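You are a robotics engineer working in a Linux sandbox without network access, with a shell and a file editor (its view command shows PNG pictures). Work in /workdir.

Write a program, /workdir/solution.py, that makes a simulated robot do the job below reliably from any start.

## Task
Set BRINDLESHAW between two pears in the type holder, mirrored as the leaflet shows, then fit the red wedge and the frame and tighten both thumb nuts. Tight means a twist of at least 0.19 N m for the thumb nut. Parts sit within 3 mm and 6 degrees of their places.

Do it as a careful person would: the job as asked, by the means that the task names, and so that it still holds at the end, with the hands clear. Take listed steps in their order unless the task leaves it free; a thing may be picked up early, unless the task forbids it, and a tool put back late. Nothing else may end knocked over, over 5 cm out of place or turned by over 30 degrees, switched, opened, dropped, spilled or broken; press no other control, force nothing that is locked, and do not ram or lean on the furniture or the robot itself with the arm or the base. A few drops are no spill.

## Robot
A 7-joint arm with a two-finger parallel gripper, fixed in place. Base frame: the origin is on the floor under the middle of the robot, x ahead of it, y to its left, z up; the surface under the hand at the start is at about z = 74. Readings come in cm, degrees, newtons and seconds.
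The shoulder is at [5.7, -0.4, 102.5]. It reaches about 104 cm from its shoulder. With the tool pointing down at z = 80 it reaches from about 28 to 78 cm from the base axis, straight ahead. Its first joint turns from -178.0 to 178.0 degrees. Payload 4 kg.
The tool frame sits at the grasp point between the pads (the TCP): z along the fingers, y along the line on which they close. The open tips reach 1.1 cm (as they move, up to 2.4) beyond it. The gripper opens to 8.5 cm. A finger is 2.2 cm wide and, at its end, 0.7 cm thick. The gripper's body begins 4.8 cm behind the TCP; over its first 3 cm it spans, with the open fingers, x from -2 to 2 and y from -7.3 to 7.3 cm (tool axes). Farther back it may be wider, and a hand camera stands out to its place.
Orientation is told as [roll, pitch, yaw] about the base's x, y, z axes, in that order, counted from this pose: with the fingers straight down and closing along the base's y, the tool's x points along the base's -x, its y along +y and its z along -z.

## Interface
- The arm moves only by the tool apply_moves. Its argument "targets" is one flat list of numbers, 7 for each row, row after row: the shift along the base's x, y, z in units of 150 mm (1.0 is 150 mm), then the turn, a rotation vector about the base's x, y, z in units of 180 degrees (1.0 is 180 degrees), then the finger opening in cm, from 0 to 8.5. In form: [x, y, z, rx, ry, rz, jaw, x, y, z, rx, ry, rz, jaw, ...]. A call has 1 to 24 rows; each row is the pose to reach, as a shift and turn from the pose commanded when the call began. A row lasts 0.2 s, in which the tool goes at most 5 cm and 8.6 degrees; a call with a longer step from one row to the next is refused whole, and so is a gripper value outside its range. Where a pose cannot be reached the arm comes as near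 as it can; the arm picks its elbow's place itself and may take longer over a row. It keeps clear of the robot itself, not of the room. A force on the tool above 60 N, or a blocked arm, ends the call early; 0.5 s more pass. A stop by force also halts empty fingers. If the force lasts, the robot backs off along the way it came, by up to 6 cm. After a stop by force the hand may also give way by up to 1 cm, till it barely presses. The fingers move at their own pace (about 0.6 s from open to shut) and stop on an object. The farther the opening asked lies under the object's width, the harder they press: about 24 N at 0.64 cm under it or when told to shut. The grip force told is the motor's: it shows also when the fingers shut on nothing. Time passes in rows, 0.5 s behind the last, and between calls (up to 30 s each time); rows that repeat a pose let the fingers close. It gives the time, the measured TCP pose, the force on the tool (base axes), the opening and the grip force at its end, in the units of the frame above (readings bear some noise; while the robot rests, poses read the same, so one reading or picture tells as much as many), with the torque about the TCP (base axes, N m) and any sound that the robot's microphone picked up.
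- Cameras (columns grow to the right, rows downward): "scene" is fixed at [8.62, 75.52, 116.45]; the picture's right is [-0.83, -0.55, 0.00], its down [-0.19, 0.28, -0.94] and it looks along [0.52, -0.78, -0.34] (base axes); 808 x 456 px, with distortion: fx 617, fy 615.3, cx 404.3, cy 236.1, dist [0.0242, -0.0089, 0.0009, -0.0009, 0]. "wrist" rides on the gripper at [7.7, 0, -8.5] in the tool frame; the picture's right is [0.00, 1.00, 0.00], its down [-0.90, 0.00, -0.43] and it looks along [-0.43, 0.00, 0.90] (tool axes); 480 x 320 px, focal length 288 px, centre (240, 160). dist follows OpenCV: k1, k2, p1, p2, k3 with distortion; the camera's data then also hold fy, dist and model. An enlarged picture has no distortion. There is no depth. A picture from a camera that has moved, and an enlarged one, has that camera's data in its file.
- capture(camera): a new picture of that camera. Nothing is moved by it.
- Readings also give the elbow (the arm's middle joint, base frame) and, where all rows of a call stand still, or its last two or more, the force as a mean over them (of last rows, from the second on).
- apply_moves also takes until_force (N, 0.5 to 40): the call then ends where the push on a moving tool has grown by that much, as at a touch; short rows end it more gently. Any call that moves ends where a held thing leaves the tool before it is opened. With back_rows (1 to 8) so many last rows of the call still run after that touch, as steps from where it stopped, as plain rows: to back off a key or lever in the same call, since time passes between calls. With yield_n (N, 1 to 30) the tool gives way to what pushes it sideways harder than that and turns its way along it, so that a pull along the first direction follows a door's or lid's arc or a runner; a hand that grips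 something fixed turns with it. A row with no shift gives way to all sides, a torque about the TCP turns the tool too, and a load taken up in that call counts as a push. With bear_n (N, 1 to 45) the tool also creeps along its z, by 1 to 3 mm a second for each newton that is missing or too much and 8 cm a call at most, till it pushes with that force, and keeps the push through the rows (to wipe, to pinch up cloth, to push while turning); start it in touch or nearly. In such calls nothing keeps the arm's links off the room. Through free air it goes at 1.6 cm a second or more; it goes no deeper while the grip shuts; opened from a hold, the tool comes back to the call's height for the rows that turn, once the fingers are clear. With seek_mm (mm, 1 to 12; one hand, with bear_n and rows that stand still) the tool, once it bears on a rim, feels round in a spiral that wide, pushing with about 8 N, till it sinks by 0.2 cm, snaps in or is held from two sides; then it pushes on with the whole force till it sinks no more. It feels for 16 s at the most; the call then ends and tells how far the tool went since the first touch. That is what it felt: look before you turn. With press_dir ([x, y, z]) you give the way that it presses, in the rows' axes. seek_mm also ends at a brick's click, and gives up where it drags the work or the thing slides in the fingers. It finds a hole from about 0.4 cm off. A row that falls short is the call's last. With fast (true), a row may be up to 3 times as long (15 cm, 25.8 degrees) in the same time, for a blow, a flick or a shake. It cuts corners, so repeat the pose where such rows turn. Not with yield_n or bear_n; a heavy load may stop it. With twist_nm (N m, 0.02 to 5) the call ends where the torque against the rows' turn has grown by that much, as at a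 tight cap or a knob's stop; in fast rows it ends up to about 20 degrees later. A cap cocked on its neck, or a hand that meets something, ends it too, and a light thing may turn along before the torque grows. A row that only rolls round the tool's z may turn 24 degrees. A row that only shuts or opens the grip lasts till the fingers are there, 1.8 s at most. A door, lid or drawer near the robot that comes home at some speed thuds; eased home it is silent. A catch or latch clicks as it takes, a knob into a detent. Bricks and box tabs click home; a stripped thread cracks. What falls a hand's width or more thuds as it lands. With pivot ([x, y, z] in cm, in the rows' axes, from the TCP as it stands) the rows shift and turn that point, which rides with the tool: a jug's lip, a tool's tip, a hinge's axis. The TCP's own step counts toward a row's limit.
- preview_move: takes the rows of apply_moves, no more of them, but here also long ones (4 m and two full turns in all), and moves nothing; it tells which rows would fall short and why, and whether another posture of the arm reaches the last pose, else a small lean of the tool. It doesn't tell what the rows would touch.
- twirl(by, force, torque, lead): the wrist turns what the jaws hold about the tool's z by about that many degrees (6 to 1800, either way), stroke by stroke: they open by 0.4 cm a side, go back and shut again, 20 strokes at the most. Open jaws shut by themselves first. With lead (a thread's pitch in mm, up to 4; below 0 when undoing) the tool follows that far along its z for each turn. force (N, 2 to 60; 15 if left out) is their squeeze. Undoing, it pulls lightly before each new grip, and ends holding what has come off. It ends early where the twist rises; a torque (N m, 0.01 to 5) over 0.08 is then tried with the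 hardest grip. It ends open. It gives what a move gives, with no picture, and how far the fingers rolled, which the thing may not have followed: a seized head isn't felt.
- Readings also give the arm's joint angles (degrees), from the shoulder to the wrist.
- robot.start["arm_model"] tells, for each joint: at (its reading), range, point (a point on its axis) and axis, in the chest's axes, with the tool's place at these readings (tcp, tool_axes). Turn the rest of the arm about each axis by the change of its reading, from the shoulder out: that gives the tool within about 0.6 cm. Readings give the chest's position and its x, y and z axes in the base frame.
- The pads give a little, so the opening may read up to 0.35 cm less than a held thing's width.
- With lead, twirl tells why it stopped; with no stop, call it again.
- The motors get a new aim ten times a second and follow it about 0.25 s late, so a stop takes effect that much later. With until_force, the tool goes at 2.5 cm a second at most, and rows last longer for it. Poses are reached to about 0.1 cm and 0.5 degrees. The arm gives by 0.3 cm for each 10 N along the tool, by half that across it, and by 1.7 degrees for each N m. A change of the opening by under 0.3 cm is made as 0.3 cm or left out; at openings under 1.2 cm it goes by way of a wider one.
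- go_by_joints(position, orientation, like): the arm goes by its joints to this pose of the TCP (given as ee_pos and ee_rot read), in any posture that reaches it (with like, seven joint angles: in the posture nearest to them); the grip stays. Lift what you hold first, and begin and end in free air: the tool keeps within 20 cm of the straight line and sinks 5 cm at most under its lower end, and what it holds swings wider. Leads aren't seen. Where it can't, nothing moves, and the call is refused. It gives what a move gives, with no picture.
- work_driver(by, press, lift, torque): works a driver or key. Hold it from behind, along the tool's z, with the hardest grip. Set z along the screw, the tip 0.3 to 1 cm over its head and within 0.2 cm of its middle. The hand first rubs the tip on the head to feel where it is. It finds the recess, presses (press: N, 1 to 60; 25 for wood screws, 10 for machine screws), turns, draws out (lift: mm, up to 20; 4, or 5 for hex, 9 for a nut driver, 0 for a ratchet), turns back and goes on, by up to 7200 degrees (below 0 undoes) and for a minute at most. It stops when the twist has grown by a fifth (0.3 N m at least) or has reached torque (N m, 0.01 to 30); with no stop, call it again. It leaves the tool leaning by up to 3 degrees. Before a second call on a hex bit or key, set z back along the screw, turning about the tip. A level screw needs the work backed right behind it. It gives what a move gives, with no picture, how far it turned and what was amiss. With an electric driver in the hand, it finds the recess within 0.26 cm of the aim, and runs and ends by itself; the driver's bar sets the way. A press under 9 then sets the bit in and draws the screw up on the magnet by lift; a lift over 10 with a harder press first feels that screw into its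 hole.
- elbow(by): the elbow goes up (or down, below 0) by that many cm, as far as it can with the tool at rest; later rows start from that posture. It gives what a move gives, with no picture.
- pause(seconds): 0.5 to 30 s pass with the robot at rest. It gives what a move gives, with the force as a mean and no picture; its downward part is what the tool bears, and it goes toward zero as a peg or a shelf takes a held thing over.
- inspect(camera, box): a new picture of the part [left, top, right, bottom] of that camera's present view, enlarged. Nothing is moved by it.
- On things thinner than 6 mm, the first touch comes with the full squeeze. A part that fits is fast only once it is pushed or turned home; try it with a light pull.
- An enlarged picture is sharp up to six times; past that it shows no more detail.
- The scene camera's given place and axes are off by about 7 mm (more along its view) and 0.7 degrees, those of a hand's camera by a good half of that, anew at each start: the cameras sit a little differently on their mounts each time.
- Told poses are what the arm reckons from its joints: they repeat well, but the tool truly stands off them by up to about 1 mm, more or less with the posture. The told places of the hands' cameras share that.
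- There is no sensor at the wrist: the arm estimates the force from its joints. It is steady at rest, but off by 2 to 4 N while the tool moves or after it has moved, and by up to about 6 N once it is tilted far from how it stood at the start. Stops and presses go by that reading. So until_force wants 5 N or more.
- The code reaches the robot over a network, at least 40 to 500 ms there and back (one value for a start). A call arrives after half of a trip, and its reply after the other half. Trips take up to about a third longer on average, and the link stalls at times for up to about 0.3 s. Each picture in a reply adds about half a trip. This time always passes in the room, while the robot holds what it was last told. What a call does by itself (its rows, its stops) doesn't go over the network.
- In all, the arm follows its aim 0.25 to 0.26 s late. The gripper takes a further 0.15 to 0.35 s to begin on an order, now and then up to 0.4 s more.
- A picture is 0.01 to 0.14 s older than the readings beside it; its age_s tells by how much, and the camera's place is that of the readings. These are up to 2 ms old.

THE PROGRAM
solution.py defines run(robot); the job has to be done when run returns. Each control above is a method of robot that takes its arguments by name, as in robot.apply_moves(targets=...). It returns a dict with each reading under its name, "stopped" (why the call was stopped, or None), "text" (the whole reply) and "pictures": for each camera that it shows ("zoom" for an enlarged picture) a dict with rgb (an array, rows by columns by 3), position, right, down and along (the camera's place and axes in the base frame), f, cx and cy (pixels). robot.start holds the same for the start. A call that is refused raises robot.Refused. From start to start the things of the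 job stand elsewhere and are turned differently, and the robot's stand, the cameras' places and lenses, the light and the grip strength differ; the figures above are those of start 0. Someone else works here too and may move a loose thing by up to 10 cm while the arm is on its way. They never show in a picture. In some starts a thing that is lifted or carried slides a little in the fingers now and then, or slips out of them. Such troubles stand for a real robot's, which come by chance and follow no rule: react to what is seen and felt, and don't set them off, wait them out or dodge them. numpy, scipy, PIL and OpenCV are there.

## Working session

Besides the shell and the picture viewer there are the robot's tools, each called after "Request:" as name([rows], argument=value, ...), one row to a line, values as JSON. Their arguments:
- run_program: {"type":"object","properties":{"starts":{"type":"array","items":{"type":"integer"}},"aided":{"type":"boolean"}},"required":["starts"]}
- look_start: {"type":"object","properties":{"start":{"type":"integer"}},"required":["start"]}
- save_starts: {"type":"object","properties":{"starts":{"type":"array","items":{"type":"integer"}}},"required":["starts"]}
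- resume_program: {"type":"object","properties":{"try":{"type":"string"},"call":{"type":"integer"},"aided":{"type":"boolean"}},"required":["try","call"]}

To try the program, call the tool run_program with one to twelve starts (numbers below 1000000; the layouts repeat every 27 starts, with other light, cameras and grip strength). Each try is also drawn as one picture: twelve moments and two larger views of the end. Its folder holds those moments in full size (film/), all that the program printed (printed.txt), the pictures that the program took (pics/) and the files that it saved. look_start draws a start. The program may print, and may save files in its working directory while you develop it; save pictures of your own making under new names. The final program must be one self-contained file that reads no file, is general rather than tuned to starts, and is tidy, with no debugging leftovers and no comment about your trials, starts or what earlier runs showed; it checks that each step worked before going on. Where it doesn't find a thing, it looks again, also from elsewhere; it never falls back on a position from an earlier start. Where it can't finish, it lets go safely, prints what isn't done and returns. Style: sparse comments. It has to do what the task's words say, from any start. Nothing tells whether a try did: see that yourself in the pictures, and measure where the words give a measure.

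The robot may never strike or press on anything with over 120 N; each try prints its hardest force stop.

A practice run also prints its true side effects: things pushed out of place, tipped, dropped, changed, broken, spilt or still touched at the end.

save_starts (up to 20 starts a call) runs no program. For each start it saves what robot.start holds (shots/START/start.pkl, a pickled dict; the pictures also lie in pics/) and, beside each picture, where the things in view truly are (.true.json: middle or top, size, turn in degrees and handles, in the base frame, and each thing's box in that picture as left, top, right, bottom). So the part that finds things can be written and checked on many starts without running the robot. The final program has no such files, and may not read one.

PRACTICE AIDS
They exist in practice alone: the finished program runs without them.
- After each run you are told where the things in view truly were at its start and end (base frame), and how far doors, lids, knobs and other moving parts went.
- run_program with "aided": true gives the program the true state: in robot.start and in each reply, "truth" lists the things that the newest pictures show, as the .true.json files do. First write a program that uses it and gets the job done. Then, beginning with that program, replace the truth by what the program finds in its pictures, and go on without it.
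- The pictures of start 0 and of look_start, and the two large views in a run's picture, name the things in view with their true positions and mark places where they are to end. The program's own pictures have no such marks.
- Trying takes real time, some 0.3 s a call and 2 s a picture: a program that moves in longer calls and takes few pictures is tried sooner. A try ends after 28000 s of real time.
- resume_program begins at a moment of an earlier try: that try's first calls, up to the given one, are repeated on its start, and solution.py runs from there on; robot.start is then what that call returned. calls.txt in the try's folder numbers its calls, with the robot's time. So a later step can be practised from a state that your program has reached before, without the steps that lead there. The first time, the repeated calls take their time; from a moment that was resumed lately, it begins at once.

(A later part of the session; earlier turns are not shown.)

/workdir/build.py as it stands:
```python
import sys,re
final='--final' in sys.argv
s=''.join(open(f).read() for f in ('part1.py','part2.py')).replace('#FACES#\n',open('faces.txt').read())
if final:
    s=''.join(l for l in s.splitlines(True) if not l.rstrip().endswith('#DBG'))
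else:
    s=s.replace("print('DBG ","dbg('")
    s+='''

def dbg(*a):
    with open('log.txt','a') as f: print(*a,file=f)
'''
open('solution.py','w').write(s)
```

```bash
cd /workdir && cat runs/035_start11/log.txt | cut -c1-700
```

```text
[-110.0]
free cw torque [0.08, -0.09, 0.03, -0.1, -0.05, 0.05, 0.05, -0.11, -0.17, 0.02, -0.18, -0.03, -0.15, -0.12, 0.05, -0.07, 0.02, 0.09, 0.08, 0.09, -0.03, 0.02, -0.12, 0.04, -0.03, 0.0, -0.09, 0.06, -0.05, -0.11, 0.04, 0.04, 0.01, -0.18, -0.01, -0.03, 0.08, -0.05, -0.11, -0.06]
free cw mean [-0.03, -0.093, 0.072, 3.6] sem [0.014, 0.017, 0.013, 0.0] [-110.0]
free ccw torque [-0.01, -0.01, -0.02, -0.01, -0.03, 0.06, -0.04, -0.03, 0.04, -0.07, -0.21, -0.13, -0.12, -0.11, -0.12, -0.08, -0.21, -0.2, -0.15, -0.14, -0.07, -0.07, -0.09, -0.02, -0.07, -0.08, -0.09, -0.09, -0.17, -0.12, -0.07, -0.07, -0.13, 0.02, -0.09, 0.0, 0.02, -0.06, -0.08, -0.15]
free ccw mean [-0.093, -0.29, 0.063, 3.6] sem [0.011, 0.017, 0.011, 0.0] [-110.0]
grip cw torque [0.19, 0.14, 0.05, -0.05, -0.12, -0.25, -0.12, -0.03, 0.23, 0.22, 0.32, 0.31, 0.34, 0.47, 0.32, 0.44, -0.03, 0.26, 0.21, 0.34, 0.25, 0.24, 0.2, 0.16, 0.33, 0.25, 0.22, 0.25, 0.25, 0.1, 0.09, 0.09, 0.02, 0.06, 0.1, 0.08, -0.03, 0.09, 0.05, 0.04]
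grip cw mean [0.196, 0.232, 25.806, 2.553] sem [0.023, 0.026, 0.057, 0.007] [-113.0]
grip cw torque [0.05, 0.04, 0.06, -0.06, -0.02, 0.03, -0.05, 0.14, 0.12, 0.14, 0.12, 0.2, 0.22, 0.23, 0.24, 0.14, 0.36, 0.22, 0.34, 0.34, 0.33, 0.22, 0.24, 0.14, 0.2, 0.23, 0.25, 0.07, 0.19, 0.14, 0.23, 0.25, -0.01, -0.08, 0.11, 0.09, 0.03, -0.05, -0.02, 0.03]
grip cw mean [0.164, 0.216, 25.7, 2.555] sem [0.02, 0.034, 0.063, 0.006] [-114.0]
time_s: 1022.9
ee_pos: [51.5, -19.0, 79.73]
ee_rot: [-0.2, 0.1, -115.3]
wrist_force: [0.1, 0.3, 1.8]
mean force: [0.12, 0.44, 1.74]
ft_torque: [-0.01, 0.02, -0.09]
width: 3.92
grasp_force: 0.1
joint angles: [-35.3, 44.0, -19.9, 94.8, 19.4, 44.8, 71.3]
elbow: [29.41, -17.31, 132.91]
chest position: [-0.01, -0.01, 102.47]
chest axes: [[1.0, 0.0, 0.0], [0.0, 1.0, 0.0], [0.0, 0.0, 1.0]]
fingers rolled: 2.0
strokes: 2
stopped: the twist at the wrist rose to the torque asked for [-114.0]
time_s: 1041.7
ee_pos: [51.46, -18.96, 79.71]
ee_rot: [0.1, -0.4, 123.5]
wrist_force: [0.6, -0.9, 2.5]
mean force: [1.02, -1.0, 1.9]
ft_torque: [0.27, 0.02, 0.04]
width: 3.82
grasp_force: 0.1
joint angles: [-14.7, 42.2, 13.0, 95.7, -12.8, 44.0, -22.7]
elbow: [33.3, -7.7, 133.5]
chest position: [-0.01, -0.01, 102.47]
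chest axes: [[1.0, 0.0, 0.0], [0.0, 1.0, 0.0], [0.0, 0.0, 1.0]]
fingers rolled: 120.0
strokes: 3 [-115.0]
grip ccw torque [-0.12, -0.15, -0.19, -0.31, -0.34, -0.42, -0.26, -0.34, -0.4, -0.2, -0.38, -0.49, -0.5, -0.36, -0.33, -0.19, -0.13, -0.15, -0.23, -0.19]
grip ccw mean [-0.296, -0.545, 25.792, 2.557] sem [0.036, 0.053, 0.091, 0.007] [-113.0]
grip ccw torque [-0.16, -0.26, -0.23, -0.23, -0.15, -0.24, -0.17, -0.2, -0.24, -0.2, -0.05, -0.01, -0.02, -0.14, -0.03, -0.21, -0.08, -0.07, 0.02, -0.17]
grip ccw mean [-0.1, -0.129, 25.642, 2.539] sem [0.024, 0.036, 0.098, 0.01] [-113.0]
grip ccw torque [-0.16, -0.21, -0.07, -0.19, -0.39, -0.5, -0.4, -0.35, -0.28, -0.34, -0.25, -0.27, -0.26, -0.21, -0.14, -0.33, -0.3, -0.38, -0.38, -0.25]
grip ccw mean [-0.282, -0.479, 25.85, 2.567] sem [0.019, 0.03, 0.1, 0.006] [-110.0]
```

```bash
cd /workdir && python3 build.py && python3 -c "import solution"
```

```text
(no output)
```

Request:
run_program(starts=[17,20,23,26,15,16])

```text
start 17: the program ran to its end; ended at 1255 s after 449 calls; force stops 0; side effects: none; picture: runs/036_start17/film.png
truly, at the start (base frame, cm): pear ornament middle [52.8, 22.5, 75.6], turned 109.0 degrees; letter b type middle [59.0, 17.4, 75.6], turned 16.0 degrees; letter r type middle [48.0, -42.9, 75.6], turned -131.0 degrees; letter i type middle [47.1, 22.0, 75.6], turned -89.0 degrees; letter n type middle [45.2, -55.4, 75.6], turned 65.0 degrees; letter d type middle [47.7, 16.3, 75.6], turned -87.0 degrees; letter l type middle [44.4, -47.4, 75.6], turned 133.0 degrees; letter e type middle [48.8, -51.0, 75.6], turned -123.0 degrees; letter s type middle [53.3, 16.9, 75.6], turned -75.0 degrees; letter h type middle [57.9, 28.7, 75.6], turned -96.0 degrees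; letter a type middle [46.6, 27.7, 75.6], turned -171.0 degrees; letter w type middle [52.3, 28.2, 75.6], turned -98.0 degrees; pear ornament middle [40.8, -51.8, 75.6], turned -125.0 degrees; locking wedge middle [39.9, -43.8, 75.4], turned -39.0 degrees; locking frame middle [61.6, -8.6, 75.7], turned -95.0 degrees; thumb nut middle [70.5, 4.2, 74.5], turned -118.0 degrees
truly, at the end (base frame, cm): pear ornament middle [51.5, -19.8, 77.2], turned -90.0 degrees; letter b type middle [51.5, -18.3, 77.2], turned -90.0 degrees; letter r type middle [51.5, -16.7, 77.2], turned -90.0 degrees; letter i type middle [51.5, -15.4, 77.2], turned -89.0 degrees; letter n type middle [51.5, -14.2, 77.2], turned -89.0 degrees; letter d type middle [51.5, -12.7, 77.2], turned -89.0 degrees; letter l type middle [51.5, -11.2, 77.2], turned -89.0 degrees; letter e type middle [51.5, -9.8, 77.2], turned -89.0 degrees; letter s type middle [51.5, -8.3, 77.2], turned -90.0 degrees; letter h type middle [51.5, -6.8, 77.2], turned -90.0 degrees; letter a type middle [51.5, -5.2, 77.2], turned -91.0 degrees; letter w type middle [51.5, -3.2, 77.2], turned -90.0 degrees; pear ornament middle [51.5, -1.4, 77.2], turned -90.0 degrees; locking wedge middle [51.5, -0.1, 77.0], turned -90.0 degrees; locking frame middle [51.5, -10.0, 76.9], turned -90.0 degrees; thumb nut middle [51.5, -24.0, 77.7], turned 96.0 degrees
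Done: the line is set and wedged, the frame is on and both nuts are tightened.

start 20: the program ran to its end; ended at 589 s after 366 calls; force stops 0; side effects: none; picture: runs/036_start20/film.png
truly, at the start (base frame, cm): pear ornament middle [53.8, 26.8, 75.6], turned 94.0 degrees; letter b type middle [58.5, 20.3, 75.6], turned 2.0 degrees; letter r type middle [53.5, -38.3, 75.6], turned -82.0 degrees; letter i type middle [48.2, 27.7, 75.6], turned -103.0 degrees; letter n type middle [61.2, -48.4, 75.6], turned 115.0 degrees; letter d type middle [47.3, 22.1, 75.6], turned -102.0 degrees; letter l type middle [54.5, -43.9, 75.6], turned -178.0 degrees; letter e type middle [60.1, -42.8, 75.6], turned -74.0 degrees; letter s type middle [52.9, 21.2, 75.6], turned -90.0 degrees; letter h type middle [60.3, 31.5, 75.6], turned -110.0 degrees; letter a type middle [49.1, 33.3, 75.6], turned 174.0 degrees; letter w type middle [54.7, 32.4, 75.6], turned -112.0 degrees; pear ornament middle [55.6, -49.5, 75.6], turned -75.0 degrees; locking wedge middle [48.9, -44.9, 75.4], turned 10.0 degrees; locking frame middle [64.2, -6.3, 75.7], turned -96.0 degrees; thumb nut middle [73.2, -2.7, 74.5], turned -85.0 degrees
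truly, at the end (base frame, cm): pear ornament middle [51.5, -19.8, 77.2], turned -90.0 degrees; letter b type middle [51.5, -18.3, 77.2], turned -90.0 degrees; letter r type middle [51.5, -16.7, 77.2], turned -90.0 degrees; letter i type middle [51.5, -15.4, 77.2], turned -90.0 degrees; letter n type middle [51.5, -14.2, 77.2], turned -90.0 degrees; letter d type middle [51.5, -12.7, 77.2], turned -90.0 degrees; letter l type middle [51.5, -11.1, 77.2], turned -90.0 degrees; letter e type middle [60.1, -42.8, 75.6], turned -74.0 degrees; letter s type middle [52.9, 21.2, 75.6], turned -90.0 degrees; letter h type middle [60.3, 31.5, 75.6], turned -110.0 degrees; letter a type middle [49.1, 33.3, 75.6], turned 174.0 degrees; letter w type middle [54.7, 32.4, 75.6], turned -112.0 degrees; pear ornament middle [55.6, -49.5, 75.6], turned -75.0 degrees; locking wedge middle [48.9, -44.9, 75.4], turned 10.0 degrees; locking frame middle [64.2, -6.3, 75.7], turned -96.0 degrees; thumb nut middle [73.2, -2.7, 74.5], turned -85.0 degrees
Trying again: the fingers did not close on the fallen E
Trying again: the fingers did not close on the fallen E
Trying again: the fingers did not close on the fallen E
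Trying again: the fingers did not close on the fallen E
Trying again: the fingers did not close on the fallen E
Trying again: the fingers did not close on the fallen E
Trying again: the fingers did not close on the fallen E
Trying again: the fingers did not close on the fallen E
Trying again: the fingers did not close on the fallen E
Trying again: the fingers did not close on the fallen E
Trying again: the fingers did not close on the fallen E
Trying again: the fingers did not close on the fallen E
Stopped: E failed twelve times. Not fitted: E, S, H, A, W, *, wedge, frame, nut, nut.

start 23: the program ran to its end; ended at 1246 s after 581 calls; force stops 0; side effects: none; picture: runs/036_start23/film.png
truly, at the start (base frame, cm): pear ornament middle [53.1, 29.6, 75.6], turned 99.0 degrees; letter b type middle [58.4, 23.5, 75.6], turned 7.0 degrees; letter r type middle [58.5, -36.4, 75.6], turned -74.0 degrees; letter i type middle [47.4, 30.0, 75.6], turned -98.0 degrees; letter n type middle [67.5, -45.4, 75.6], turned 123.0 degrees; letter d type middle [47.0, 24.3, 75.6], turned -96.0 degrees; letter l type middle [60.3, -41.8, 75.6], turned -170.0 degrees; letter e type middle [65.7, -40.0, 75.6], turned -66.0 degrees; letter s type middle [52.7, 23.9, 75.6], turned -84.0 degrees; letter h type middle [59.2, 34.9, 75.6], turned -105.0 degrees; letter a type middle [47.8, 35.7, 75.6], turned 180.0 degrees; letter w type middle [53.5, 35.3, 75.6], turned -107.0 degrees; pear ornament middle [62.1, -47.2, 75.6], turned -67.0 degrees; locking wedge middle [54.9, -43.6, 75.4], turned 18.0 degrees; locking frame middle [64.0, -1.0, 75.7], turned -91.0 degrees; thumb nut middle [70.4, 14.6, 74.5], turned 172.0 degrees
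truly, at the end (base frame, cm): pear ornament middle [51.5, -14.8, 77.2], turned -90.0 degrees; letter b type middle [51.5, -13.3, 77.2], turned -90.0 degrees; letter r type middle [51.5, -11.7, 77.2], turned -90.0 degrees; letter i type middle [51.5, -10.5, 77.2], turned -90.0 degrees; letter n type middle [51.5, -9.3, 77.2], turned -90.0 degrees; letter d type middle [51.5, -7.8, 77.2], turned -90.0 degrees; letter l type middle [51.5, -6.3, 77.2], turned -90.0 degrees; letter e type middle [51.5, -4.9, 77.2], turned -90.0 degrees; letter s type middle [51.5, -3.5, 77.2], turned -90.0 degrees; letter h type middle [51.5, -2.0, 77.2], turned -90.0 degrees; letter a type middle [51.5, -0.4, 77.2], turned -90.0 degrees; letter w type middle [51.5, 1.6, 77.2], turned -90.0 degrees; pear ornament middle [51.5, 3.4, 77.2], turned -90.0 degrees; locking wedge middle [51.5, 4.6, 77.0], turned 90.0 degrees; locking frame middle [51.5, -5.1, 76.9], turned -90.0 degrees; thumb nut middle [51.5, 9.0, 77.7], turned -135.0 degrees
Trying again: the fingers did not close on the fallen E
Trying again: the fingers did not close on the fallen E
Trying again: the fingers did not close on the fallen E
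Trying again: the fingers did not close on the fallen E
Done: the line is set and wedged, the frame is on and both nuts are tightened.

start 26: the program ran to its end; ended at 1210 s after 665 calls; force stops 0; side effects: none; picture: runs/036_start26/film.png
truly, at the start (base frame, cm): pear ornament middle [53.6, 26.5, 75.6], turned 123.0 degrees; letter b type middle [60.9, 23.1, 75.6], turned 31.0 degrees; letter r type middle [45.1, -41.1, 75.6], turned -78.0 degrees; letter i type middle [48.2, 24.5, 75.6], turned -74.0 degrees; letter n type middle [53.4, -50.8, 75.6], turned 118.0 degrees; letter d type middle [50.2, 19.2, 75.6], turned -72.0 degrees; letter l type middle [46.5, -46.6, 75.6], turned -175.0 degrees; letter e type middle [52.0, -45.3, 75.6], turned -70.0 degrees; letter s type middle [55.5, 21.1, 75.6], turned -61.0 degrees; letter h type middle [57.0, 33.8, 75.6], turned -81.0 degrees; letter a type middle [46.3, 29.9, 75.6], turned -156.0 degrees; letter w type middle [51.6, 31.8, 75.6], turned -83.0 degrees; pear ornament middle [47.9, -52.2, 75.6], turned -72.0 degrees; locking wedge middle [41.0, -48.0, 75.4], turned 14.0 degrees; locking frame middle [61.5, -6.7, 75.7], turned -89.0 degrees; thumb nut middle [69.9, 1.9, 74.5], turned -152.0 degrees
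truly, at the end (base frame, cm): pear ornament middle [51.5, -19.8, 77.2], turned -90.0 degrees; letter b type middle [51.5, -18.3, 77.2], turned -90.0 degrees; letter r type middle [51.5, -16.7, 77.2], turned -90.0 degrees; letter i type middle [51.5, -15.5, 77.2], turned -90.0 degrees; letter n type middle [51.5, -14.2, 77.2], turned -90.0 degrees; letter d type middle [51.5, -12.7, 77.2], turned -90.0 degrees; letter l type middle [51.5, -11.2, 77.2], turned -90.0 degrees; letter e type middle [51.5, -9.9, 77.2], turned -90.0 degrees; letter s type middle [51.5, -8.4, 77.2], turned -90.0 degrees; letter h type middle [51.5, -6.9, 77.2], turned -90.0 degrees; letter a type middle [41.6, -17.7, 75.2], turned -23.0 degrees; letter w type middle [39.8, -16.9, 75.2], turned -23.0 degrees; pear ornament middle [47.9, -52.2, 75.6], turned -72.0 degrees; locking wedge middle [41.0, -48.0, 75.4], turned 14.0 degrees; locking frame middle [61.5, -6.7, 75.7], turned -89.0 degrees; thumb nut middle [69.9, 1.9, 74.5], turned -152.0 degrees
Trying again: N left the fingers
Trying again: the fingers did not close on N
Trying again: the fingers did not close on the fallen *
Trying again: the fingers did not close on the fallen *
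Trying again: the fingers did not close on the fallen *
Trying again: the fingers did not close on the fallen *
Trying again: the fingers did not close on the fallen A
Trying again: the fingers did not close on the fallen A
Trying again: the fingers did not close on the fallen A
Trying again: the fingers did not close on the fallen A
Trying again: the fingers did not close on the fallen A
Trying again: the fingers did not close on the fallen A
Trying again: the fingers did not close on the fallen A
Trying again: the fingers did not close on the fallen A
Trying again: the fingers did not close on the fallen A
Trying again: the fingers did not close on the fallen A
Trying again: the fingers did not close on the fallen A
Trying again: the fingers did not close on the fallen A
Stopped: A failed twelve times. Not fitted: A, W, *, wedge, frame, nut, nut.

start 15: the program ran to its end; ended at 1310 s after 555 calls; force stops 0; side effects: none; picture: runs/036_start15/film.png
truly, at the start (base frame, cm): pear ornament middle [51.2, 35.2, 75.6], turned 118.0 degrees; letter b type middle [58.2, 31.1, 75.6], turned 26.0 degrees; letter r type middle [53.4, -32.2, 75.6], turned -120.0 degrees; letter i type middle [45.7, 33.7, 75.6], turned -79.0 degrees; letter n type middle [53.1, -45.0, 75.6], turned 76.0 degrees; letter d type middle [47.2, 28.2, 75.6], turned -77.0 degrees; letter l type middle [50.7, -37.3, 75.6], turned 144.0 degrees; letter e type middle [55.8, -39.9, 75.6], turned -112.0 degrees; letter s type middle [52.7, 29.7, 75.6], turned -66.0 degrees; letter h type middle [55.2, 42.2, 75.6], turned -86.0 degrees; letter a type middle [44.2, 39.2, 75.6], turned -161.0 degrees; letter w type middle [49.7, 40.7, 75.6], turned -88.0 degrees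; pear ornament middle [48.1, -42.3, 75.6], turned -114.0 degrees; locking wedge middle [45.7, -34.7, 75.4], turned -28.0 degrees; locking frame middle [61.1, 3.0, 75.7], turned -89.0 degrees; thumb nut middle [70.4, 17.2, 74.5], turned -88.0 degrees
truly, at the end (base frame, cm): pear ornament middle [51.5, 8.6, 77.2], turned -90.0 degrees; letter b type middle [51.5, -8.3, 77.2], turned -90.0 degrees; letter r type middle [51.5, -6.7, 77.2], turned -90.0 degrees; letter i type middle [51.5, -5.4, 77.2], turned -90.0 degrees; letter n type middle [51.5, -4.2, 77.2], turned -90.0 degrees; letter d type middle [51.5, -2.7, 77.2], turned -90.0 degrees; letter l type middle [51.5, -1.2, 77.2], turned -90.0 degrees; letter e type middle [51.5, 0.2, 77.2], turned -90.0 degrees; letter s type middle [51.5, 1.7, 77.2], turned -90.0 degrees; letter h type middle [51.5, 3.2, 77.2], turned -90.0 degrees; letter a type middle [51.5, 4.8, 77.2], turned -90.0 degrees; letter w type middle [51.5, 6.8, 77.2], turned -90.0 degrees; pear ornament middle [51.5, -9.7, 77.2], turned -90.0 degrees; locking wedge middle [51.5, 9.9, 77.0], turned -90.0 degrees; locking frame middle [51.6, -0.1, 76.9], turned -90.0 degrees; thumb nut middle [51.5, 14.0, 77.7], turned 59.0 degrees
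Trying again: D left the fingers
Trying again: D left the fingers
Trying again: D left the fingers
Trying again: D left the fingers
Done: the line is set and wedged, the frame is on and both nuts are tightened.

start 16: the program ran to its end; ended at 1271 s after 495 calls; force stops 0; side effects: none; picture: runs/036_start16/film.png
truly, at the start (base frame, cm): pear ornament middle [55.0, 15.9, 75.6], turned 89.0 degrees; letter b type middle [59.1, 9.0, 75.6], turned -3.0 degrees; letter r type middle [52.9, -47.3, 75.6], turned -97.0 degrees; letter i type middle [49.4, 17.3, 75.6], turned -108.0 degrees; letter n type middle [57.7, -59.1, 75.6], turned 99.0 degrees; letter d type middle [48.1, 11.8, 75.6], turned -106.0 degrees; letter l type middle [52.5, -52.9, 75.6], turned 167.0 degrees; letter e type middle [58.2, -53.4, 75.6], turned -89.0 degrees; letter s type middle [53.6, 10.4, 75.6], turned -95.0 degrees; letter h type middle [61.9, 20.1, 75.6], turned -115.0 degrees; letter a type middle [50.8, 22.8, 75.6], turned 170.0 degrees; letter w type middle [56.3, 21.5, 75.6], turned -117.0 degrees; pear ornament middle [52.0, -58.6, 75.6], turned -91.0 degrees; locking wedge middle [46.8, -52.5, 75.4], turned -5.0 degrees; locking frame middle [60.9, -18.1, 75.7], turned -90.0 degrees; thumb nut middle [70.6, 7.7, 74.5], turned -71.0 degrees
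truly, at the end (base frame, cm): pear ornament middle [51.5, -24.8, 77.2], turned -90.0 degrees; letter b type middle [51.5, -23.3, 77.2], turned -90.0 degrees; letter r type middle [51.5, -21.7, 77.2], turned -90.0 degrees; letter i type middle [51.5, -20.5, 77.2], turned -90.0 degrees; letter n type middle [51.5, -19.2, 77.2], turned -90.0 degrees; letter d type middle [51.5, -17.7, 77.2], turned -90.0 degrees; letter l type middle [51.5, -16.3, 77.2], turned -90.0 degrees; letter e type middle [51.5, -14.9, 77.2], turned -90.0 degrees; letter s type middle [51.5, -13.4, 77.2], turned -90.0 degrees; letter h type middle [51.5, -11.9, 77.2], turned -90.0 degrees; letter a type middle [51.5, -10.3, 77.2], turned -90.0 degrees; letter w type middle [51.5, -8.3, 77.2], turned -90.0 degrees; pear ornament middle [51.5, -6.5, 77.2], turned -90.0 degrees; locking wedge middle [51.5, -5.3, 77.0], turned -90.0 degrees; locking frame middle [51.5, -15.0, 76.9], turned -90.0 degrees; thumb nut middle [51.5, -29.0, 77.7], turned -82.0 degrees
Done: the line is set and wedged, the frame is on and both nuts are tightened.
```

```bash
cd /workdir && grep -n "^seen\|^holder" runs/036_start20/log.txt | cut -c1-700; grep -n "set L" -A26 runs/036_start20/log.txt | cut -c1-260
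```

```text
6:holder [ 51.41 -10.01  76.56 -89.96  -0.     0.  ] [ 0.09  0.1  -0.23 -0.   -0.25  0.19] [0.98 1.01 1.01] horizon [200. 200. 200. 200. 200.  91.  86.  82.  80.  82.  79.  79.  79.  80.  82.  85. 200. 200. 200. 200.]
7:seen fallen sort(47,36) A(49,33) fallen sort(55,32) B(58,20) S(53,21) D(47,22) O(59,26) *(54,27) I(48,28) W(55,32) H(60,31) fallen sort(60,17) fallen sort(47,19) fallen sort(53,21) fallen sort(47,22) frame(64,-6) nut(73,-3) nut(73,-26) fallen sort(58,-40) fallen sort(59,-38) fallen sort(61,-34) M(59,-37) wedge(49,-45) fallen sort(51,-41) fallen sort(51,-36) T(48,-39) R(53,-38) fallen sort(49,-48) *(55,-49) N(61,-48) L(54,-44) fallen sort(50,-53) I(54,-44)
99:set L [-0.06  0.02  0.    0.05 -0.    0.  ] 1.0
100-candidates E None [('fallen sort', [51.5, -14.1]), ('fallen sort', [60.9, -33.5]), ('fallen sort', [50.9, -36.1]), ('fallen sort', [55.7, 16.9]), ('fallen sort', [54.7, -37.8]), ('fallen sort', [60.9, 16.9]), ('fallen sort', [56.1, 18.6]), ('fallen sort', 
101-not seen from above E [ 51.48 -14.13  73.96  90.    -0.     0.  ]
102-fallen [ 51.43 -14.21  73.96 127.57  -0.     0.  ] 1.9094973754882814 0.9321310138702393
103-crowding [1.37 1.37 1.39 1.36 1.36]
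104-fetch fallen 0.0 36.0 [ 51.52 -14.17  81.02 127.6    0.1    0.2 ]
105-TROUBLE the fingers did not close on the fallen E 352.4 [ 51.52 -14.17  81.02 127.6    0.1    0.2 ] [-11.9, 39.0, 8.4, 98.9, -7.4, 42.7, -28.5]
106:set L [-0.07  0.    0.   -0.07 -0.    0.  ] 1.0
107-not seen from above E [ 51.43 -14.21  73.96 127.57  -0.     0.  ]
108-fallen [ 51.44 -14.22  73.96 124.7   -0.     0.  ] 1.942700538635254 1.1103890991210938
109-crowding [2.33 2.33 2.31 1.36]
110-fetch fallen 0.79 0.0 [ 51.43 -14.21  80.93 214.8   -0.2   -0.3 ]
111-TROUBLE the fingers did not close on the fallen E 374.5 [ 51.43 -14.21  80.93 214.8   -0.2   -0.3 ] [-27.0, 40.4, -14.6, 98.1, 13.7, 43.6, 40.5]
112:set L [-0.11  0.02  0.   -0.12 -0.    0.  ] 1.0
113-not seen from above E [ 51.44 -14.22  73.96 124.7   -0.     0.  ]
114-fallen [ 51.42 -14.21  73.96 123.69  -0.     0.  ] 1.9337928581237795 1.0989688777923585
115-crowding [2.33 2.33 2.31 2.38]
116-fetch fallen 0.0 36.1 [ 51.39 -14.26  80.99 123.5    0.1    0.  ]
117-TROUBLE the fingers did not close on the fallen E 394.0 [ 51.39 -14.26  80.99 123.5    0.1    0.  ] [-11.9, 38.9, 8.7, 99.2, -8.0, 42.4, -31.9]
118:set L [-0.09  0.02  0.    0.   -0.    0.  ] 1.0
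119-not seen from above E [ 51.42 -14.21  73.96 123.69  -0.     0.  ]
120-fallen [ 51.43 -14.18  73.96 111.04  -0.     0.  ] 1.869202861785889 1.3465296173095704
121-crowding [3.22 3.22 2.4  3.21]
122-fetch fallen 0.68 0.1 [ 51.42 -14.23  80.93 200.8    0.     0.1 ]
123-TROUBLE the fingers did not close on the fallen E 415.8 [ 51.42 -14.23  80.93 200.8    0.     0.1 ] [-25.0, 39.8, -11.6, 98.7, 11.2, 42.5, 28.6]
124:set L [-0.07  0.03  0.   -0.14 -0.    0.  ] 1.0
125-not seen from above E [ 51.43 -14.18  73.96 111.04  -0.     0.  ]
126-fallen [ 51.43 -14.19  73.96 121.61  -0.     0.  ] 1.8538966369628909 1.0880592823028565
127-crowding [3.32 3.32 3.31 3.39]
128-fetch fallen 0.0 35.7 [ 51.48 -14.11  80.99 121.9    0.     0.  ]
129-TROUBLE the fingers did not close on the fallen E 435.9 [ 51.48 -14.11  80.99 121.9    0.     0.  ] [-11.9, 38.9, 8.6, 99.1, -8.0, 42.6, -33.6]
130:set L [-0.04  0.01  0.   -0.05 -0.    0.  ] 1.0
131-not seen from above E [ 51.43 -14.19  73.96 121.61  -0.     0.  ]
132-fallen [ 51.42 -14.21  73.96 123.69  -0.     0.  ] 1.894963665008545 1.0989688777923585
133-crowding [4.33 4.33 4.32 3.38]
134-fetch fallen 0.59 0.0 [ 51.41 -14.28  80.94 213.6    0.1    0.  ]
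135-TROUBLE the fingers did not close on the fallen E 457.8 [ 51.41 -14.28  80.94 213.6    0.1    0.  ] [-27.4, 40.3, -15.1, 98.5, 14.2, 43.0, 38.9]
136:set L [-0.08  0.01  0.   -0.02 -0.    0.  ] 1.0
137-not seen from above E [ 51.42 -14.21  73.96 123.69  -0.     0.  ]
138-fallen [ 51.44 -14.18  73.96 123.69  -0.     0.  ] 1.9337928581237795 1.0989688777923585
139-crowding [4.31 4.31 4.31 4.36]
140-fetch fallen 0.0 36.4 [ 51.55 -14.34  80.99 123.6   -0.1    0.1 ]
141-TROUBLE the fingers did not close on the fallen E 477.4 [ 51.55 -14.34  80.99 123.6   -0.1    0.1 ] [-12.3, 39.1, 8.2, 98.7, -7.6, 42.8, -32.1]
142:set L [-0.08  0.01  0.   -0.03 -0.    0.  ] 1.0
143-not seen from above E [ 51.44 -14.18  73.96 123.69  -0.     0.  ]
144-fallen [ 51.48 -14.19  73.96 123.69  -0.     0.  ] 1.9337928581237795 1.0989688777923585
145-crowding [5.3  5.3  5.32 4.38]
146-fetch fallen 0.68 0.0 [ 51.48 -14.19  80.93 213.8   -0.2    0.  ]
147-TROUBLE the fingers did not close on the fallen E 499.3 [ 51.48 -14.19  80.93 213.8   -0.2    0.  ] [-27.0, 40.4, -14.9, 98.3, 14.3, 43.3, 38.8]
148:set L [-0.09  0.    0.    0.05 -0.    0.  ] 1.0
149-not seen from above E [ 51.48 -14.19  73.96 123.69  -0.     0.  ]
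150-fallen [ 51.47 -14.14  73.96 121.61  -0.     0.  ] 1.9501996421813967 1.133917875289917
151-crowding [5.31 5.31 5.29 5.37]
152-fetch fallen 0.0 36.4 [ 51.5  -14.14  80.97 121.6   -0.1    0.  ]
153-TROUBLE the fingers did not close on the fallen E 519.1 [ 51.5  -14.14  80.97 121.6   -0.1    0.  ] [-11.6, 39.0, 9.0, 99.0, -8.4, 42.7, -33.6]
154:set L [-0.08  0.02  0.   -0.04 -0.    0.  ] 1.0
155-not seen from above E [ 51.47 -14.14  73.96 121.61  -0.     0.  ]
156-fallen [ 51.46 -14.2   73.96 118.3   -0.     0.  ] 1.876320381164551 1.188875608444214
157-crowding [6.28 6.28 5.41 6.28]
158-fetch fallen 0.65 0.2 [ 51.41 -14.22  80.94 208.4    0.3   -0.2 ]
159-TROUBLE the fingers did not close on the fallen E 540.9 [ 51.41 -14.22  80.94 208.4    0.3   -0.2 ] [-26.7, 40.0, -13.8, 98.5, 12.6, 42.8, 35.2]
160:set L [-0.08  0.02  0.   -0.01 -0.    0.  ] 1.0
161-not seen from above E [ 51.46 -14.2   73.96 118.3   -0.     0.  ]
162-fallen [ 51.46 -14.21  73.96 118.3   -0.     0.  ] 1.876320381164551 1.188875608444214
163-crowding [6.28 6.28 6.4  6.27]
164-fetch fallen 0.0 31.8 [ 51.46 -14.19  80.94 118.1   -0.1    0.1 ]
165-TROUBLE the fingers did not close on the fallen E 560.9 [ 51.46 -14.19  80.94 118.1   -0.1    0.1 ] [-11.4, 39.2, 9.3, 98.9, -8.5, 42.8, -36.9]
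166:set L [-0.08  0.03  0.    0.07 -0.    0.  ] 1.0
167-not seen from above E [ 51.46 -14.21  73.96 118.3   -0.     0.  ]
168-fallen [ 51.43 -14.18  73.96 116.57  -0.     0.  ] 1.9169920730590821 1.2282832527160645
169-crowding [7.24 7.24 6.42 7.23]
170-fetch fallen 0.68 0.0 [ 51.44 -14.24  80.94 206.8    0.     0.1 ]
171-TROUBLE the fingers did not close on the fallen E 583.8 [ 51.44 -14.24  80.94 206.8    0.     0.1 ] [-26.3, 40.0, -13.6, 98.5, 12.9, 42.8, 33.1]
```

```bash
cd /workdir && grep -n "^seen\|^holder" runs/036_start23/log.txt | cut -c1-700; grep -n "set L" -A40 runs/036_start23/log.txt | cut -c1-260
```

```text
6:holder [ 51.47  -5.    76.53 -90.    -0.     0.  ] [-0.51  0.01 -0.33 -0.28  0.17  0.41] [1.01 1.   1.  ] horizon [200. 200. 200. 200. 200.  87.  83.  81.  79.  80.  78.  78.  79.  80.  82.  84. 200. 200. 200. 200.]
7:seen fallen sort(54,35) I(47,30) W(53,35) A(48,36) B(58,23) S(53,24) D(47,24) O(59,29) *(53,30) H(59,35) nut(70,15) frame(64,-1) nut(72,-18) fallen sort(52,-35) T(53,-38) fallen sort(64,-35) R(58,-36) M(64,-35) fallen sort(51,-42) wedge(55,-44) fallen sort(57,-51) fallen sort(63,-50) fallen sort(70,-47) fallen sort(68,-42) fallen sort(69,-41) fallen sort(66,-31) *(62,-47) N(68,-45) L(60,-42)
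97:set L [ 0.    0.    0.    0.03 -0.    0.  ] 1.0
98-elbow [-29.2, 1.8, -22.4, 114.0, -0.2, 38.8, 1.8] [-0.01 -0.02 -0.01  0.25  0.1  -0.1 ]
99-candidates E None [('fallen sort', [51.5, -9.6]), ('fallen sort', [56.4, 21.3]), ('fallen sort', [58.3, 21.1]), ('fallen sort', [61.1, -31.8]), ('fallen sort', [65.6, -31.0]), ('fallen sort', [52.3, -35.4]), ('fallen sort', [49.9, -35.6]), ('fallen sort', [
100-elbow [-27.9, 10.9, -17.3, 124.1, 8.2, 19.8, -5.9] [ 0.   -0.01 -0.04  0.02  0.3   0.1 ]
101-not seen from above E [ 51.49  -9.56  73.93 123.69  -0.     0.  ]
102-elbow [-27.9, 10.9, -17.3, 124.1, 8.2, 19.8, -5.9] [ 0.   -0.01 -0.05  0.02  0.3   0.1 ]
103-fallen [ 51.47  -9.23  73.93 132.71  -0.     0.  ] 1.9929241180419923 0.8336303615570069
104-crowding [1.4  1.4  1.39 1.36]
105-fetch fallen 0.84 0.0 [ 51.45  -9.27  80.92 222.7    0.2    0.2 ]
106-TROUBLE the fingers did not close on the fallen E 352.0 [ 51.45  -9.27  80.92 222.7    0.2    0.2 ] [-28.4, 41.2, -25.6, 100.5, 24.0, 43.8, 33.5]
107:set L [-0.01 -0.    0.   -0.23 -0.    0.  ] 1.0
108-elbow [-28.0, 11.0, -17.5, 123.7, 6.5, 20.6, -4.1] [ 0.01  0.02  0.01  0.16 -0.2  -0.3 ]
109-not seen from above E [ 51.47  -9.23  73.93 132.71  -0.     0.  ]
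110-elbow [-28.0, 11.0, -17.5, 123.7, 6.5, 20.6, -4.1] [ 0.01  0.01  0.01  0.16 -0.2  -0.3 ]
111-elbow [-31.3, 2.6, -19.2, 113.2, -0.6, 38.8, 2.7] [ 0.    0.01  0.    0.06  0.1  -0.3 ]
112-candidates E None [('fallen sort', [51.5, -9.2]), ('fallen sort', [58.4, -32.1]), ('fallen sort', [61.1, -31.8]), ('fallen sort', [65.6, -31.0]), ('fallen sort', [52.3, -35.4]), ('fallen sort', [49.9, -35.6]), ('fallen sort', [59.7, -35.8]), ('fallen sort'
113-elbow [-27.3, 10.9, -16.8, 123.8, 6.5, 20.2, -4.1] [ 0.07  0.03  0.    0.08  0.1  -0.3 ]
114-not seen from above E [ 51.5   -9.24  73.93 116.57  -0.     0.  ]
115-elbow [-27.3, 10.9, -16.8, 123.8, 6.5, 20.2, -4.1] [ 0.07  0.03 -0.01  0.08  0.1  -0.3 ]
116-not seen from above E [ 58.42 -32.09  73.93  26.57  -0.     0.  ]
117-fallen [ 64.04 -34.64  73.93  14.93  -0.     0.  ] 1.7022929000854494 1.57152889251709
118-fallen [ 63.83 -34.51  73.93  14.93  -0.     0.  ] 1.7158201789855958 1.503892631530762
119-crowding [0.1  0.1  0.1  0.13 0.1  0.16 0.1  0.12]
120-fetch fallen 1.99 33.1 [ 63.52 -34.59  76.55  14.93   0.     0.  ]
121- bring 1.0 True [ 0.01 -0.07  1.    0.13 -0.1  -0.3 ] [0.9, -0.1, 0.7]
122- bring -0.8 False [ 0.   -0.03 -0.13  0.13 -0.1  -0.3 ] [1.6, -0.3, 1.8]
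123-elbow [-31.8, -5.8, -19.8, 141.0, -11.6, 19.1, 14.7] [ 0.02  0.02 -0.05  0.13  0.2   0.2 ]
124-elbow [-31.8, -5.8, -19.8, 141.0, -11.6, 19.1, 14.7] [ 0.02  0.02 -0.05  0.13  0.2   0.2 ]
125-not seen from above E [ 40.    -5.    73.93 172.87  -0.     0.  ]
126-not seen from above E [ 61.06 -31.83  73.93 102.09  -0.     0.  ]
127-not seen from above E [ 65.64 -31.05  73.93  28.61  -0.     0.  ]
128-fallen [ 65.43 -31.22  73.93  42.27  -0.     0.  ] 1.9770273590087892 1.9534835624694826
129-crowding [0.81 0.81 0.93 0.71 0.73 0.92 0.78]
130-fetch fallen 0.84 0.0 [ 65.05 -31.64  77.73 222.3   25.6   -0.1 ]
131-TROUBLE the fingers did not close on the fallen E 428.7 [ 65.05 -31.64  77.73 222.3   25.6   -0.1 ] [-53.5, 66.9, -34.8, 59.3, 7.8, 54.3, 77.3]
132:set L [-0.01 -0.    0.   -0.01 -0.    0.  ] 1.0
133-not seen from above E [ 65.43 -31.22  73.93  42.27  -0.     0.  ]
134-fallen [ 65.41 -31.35  73.93  48.81  -0.     0.  ] 2.2825754737854007 1.6701662635803225
135-crowding [1.72 1.72 0.84 1.64 1.66 0.82 1.73]
136-fetch fallen 1.12 0.0 [ 65.38 -31.33  77.46 139.     0.1   -0.2 ]
137-TROUBLE the fingers did not close on the fallen E 449.7 [ 65.38 -31.33  77.46 139.     0.1   -0.2 ] [-27.1, 64.6, 2.2, 48.0, -2.3, 67.3, -12.1]
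138:set L [-0.01 -0.02  0.   -0.02 -0.    0.  ] 1.0
139-not seen from above E [ 65.41 -31.35  73.93  48.81  -0.     0.  ]
140-fallen [ 65.22 -31.54  73.93  94.4   -0.     0.  ] 2.26582088470459 2.110126934051514
141-crowding [0.12 0.12 0.19 0.1  0.1  0.22 0.12]
142-fetch fallen 0.91 0.0 [ 65.31 -30.97  77.72  94.3   25.7   -0.5 ]
143-TROUBLE the fingers did not close on the fallen E 473.5 [ 65.31 -30.97  77.72  94.3   25.7   -0.5 ] [-1.1, 61.5, 34.1, 70.1, -8.4, 43.2, -63.6]
144:set L [-0.02 -0.01  0.   -0.05 -0.    0.  ] 1.0
145-not seen from above E [ 65.22 -31.54  73.93  94.4   -0.     0.  ]
146-candidates E None [('E', [65.7, -39.9]), ('fallen sort', [64.0, -34.9]), ('fallen sort', [59.7, -35.8]), ('fallen sort', [68.9, -40.9]), ('fallen sort', [67.6, -41.7]), ('fallen sort', [52.3, -35.4]), ('fallen sort', [70.1, -46.6]), ('fallen sort', [49.9, 
147-crowding [0.1 0.1 0.1 0.1 0.1 0.1]
148-examine E [ 65.66 -40.    74.3  -65.58  -0.     0.  ] 1.0
149-crowding [0.1 0.1 0.1 0.1 0.1 0.1]
150-gripped E 1.99 36.1 [ 65.47 -39.58  77.56 294.42   0.     0.  ] [1.6, 0.0, 0.2] 507.3
151-held E [ 0.09 -0.05  0.03 -0.03 -0.33  0.1 ] 1.05 tight 1.0  514.1
152- bring 2.9 True [ 0.11  0.02  2.81  0.17 -0.13  0.  ] [1.3, -0.2, 0.0]
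153- bring 1.0 True [ 0.12  0.    0.97  0.17 -0.13  0.  ] [1.3, -0.2, 1.2]
154- bring 0.15 True [ 0.13 -0.02  0.09  0.17 -0.13  0.  ] [2.0, -0.3, 1.9]
155- bring 0.15 True [ 0.16 -0.02  0.16  0.17 -0.13 -0.1 ] [1.3, -0.5, 0.5]
156- bring -0.5 False [ 0.15 -0.02 -0.    0.17 -0.13  0.  ] [1.7, -0.4, 2.1]
157-set E [ 0.03 -0.    0.    0.08 -0.    0.  ] 1.0
158-elbow [41.8, 17.0, 17.0, 115.1, -10.1, 23.1, 5.8] [-0.01  0.1   0.   -0.29  0.2  -0.1 ]
159-elbow [6.5, 39.9, -3.0, 97.1, -33.9, 45.9, 109.9] [ 0.04  0.07 -0.04 -0.19  0.2   0.2 ]
160-way up [ 1.42 12.51]
161-crowding [0.1 0.1 0.1 0.1 0.1 0.1]
162-examine S [ 52.66  23.87  74.31 -84.52  -0.     0.  ] 0.98
163-crowding [0.1 0.1 0.1 0.1 0.1 0.1]
164-gripped S 1.99 35.6 [ 52.62  24.29  77.56 275.48   0.     0.  ] [1.4, -0.4, 1.7] 542.5
165-held S [-0.01 -0.    0.01  0.18 -0.46 -0.03] 1.05 tight 1.0  548.1
166- bring 2.9 True [-0.02 -0.02  2.88 -0.23  0.04  0.48] [1.7, -0.3, 0.3]
167- bring 1.0 True [-0.03  0.05  0.96 -0.23  0.04  0.48] [1.4, -0.1, 1.0]
168- bring 0.15 True [-0.06  0.03  0.1  -0.23  0.04  0.48] [1.8, -0.1, 0.1]
169- bring 0.15 True [-0.05  0.05  0.17 -0.23  0.04  0.48] [1.8, 0.2, -1.0]
170- bring -0.5 False [-0.04  0.02  0.01 -0.23  0.04  0.48] [1.4, 0.0, 0.3]
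171-set S [ 0.01 -0.02  0.   -0.14 -0.    0.  ] 1.0
172-elbow [46.5, 29.9, 18.9, 94.2, -16.8, 32.6, 10.9] [ 0.04  0.03 -0.01  0.18 -0.1  -0.2 ]
173-crowding [0.1 0.1 0.1 0.1 0.1 0.1 0.1]
174-examine H [59.15 34.88 74.32 74.98 -0.    0.  ] 0.67
175-crowding [0.1 0.1 0.1 0.1 0.1 0.1 0.1]
176-gripped H 1.99 35.8 [ 59.26  35.29  77.58 254.98   0.     0.  ] [0.6, -0.1, 2.1] 572.8
177-held H [ 0.04  0.    0.04 -0.01 -0.25  0.02] 1.05 tight 1.0  579.0
178- bring 2.9 True [ 0.03 -0.02  2.84 -0.01 -0.25 -0.18] [1.1, 0.0, 1.1]
179- bring 1.0 True [ 0.02  0.05  0.98  0.09 -0.25 -0.18] [1.9, -0.7, 0.9]
180- bring 0.15 True [ 0.01  0.01  0.1   0.09 -0.25 -0.18] [0.9, 0.7, 0.1]
181- bring 0.15 True [-0.02  0.03  0.07  0.09 -0.25 -0.18] [1.1, 0.6, 0.8]
182- bring -0.5 False [-0.04  0.02 -0.    0.09 -0.25 -0.18] [0.9, 1.0, 1.3]
183-set H [-0.08 -0.    0.    0.   -0.    0.  ] 1.0
184-elbow [58.0, 19.9, 21.3, 111.2, -14.9, 24.9, 9.4] [-0.02 -0.1  -0.04  0.05  0.3  -0.3 ]
```

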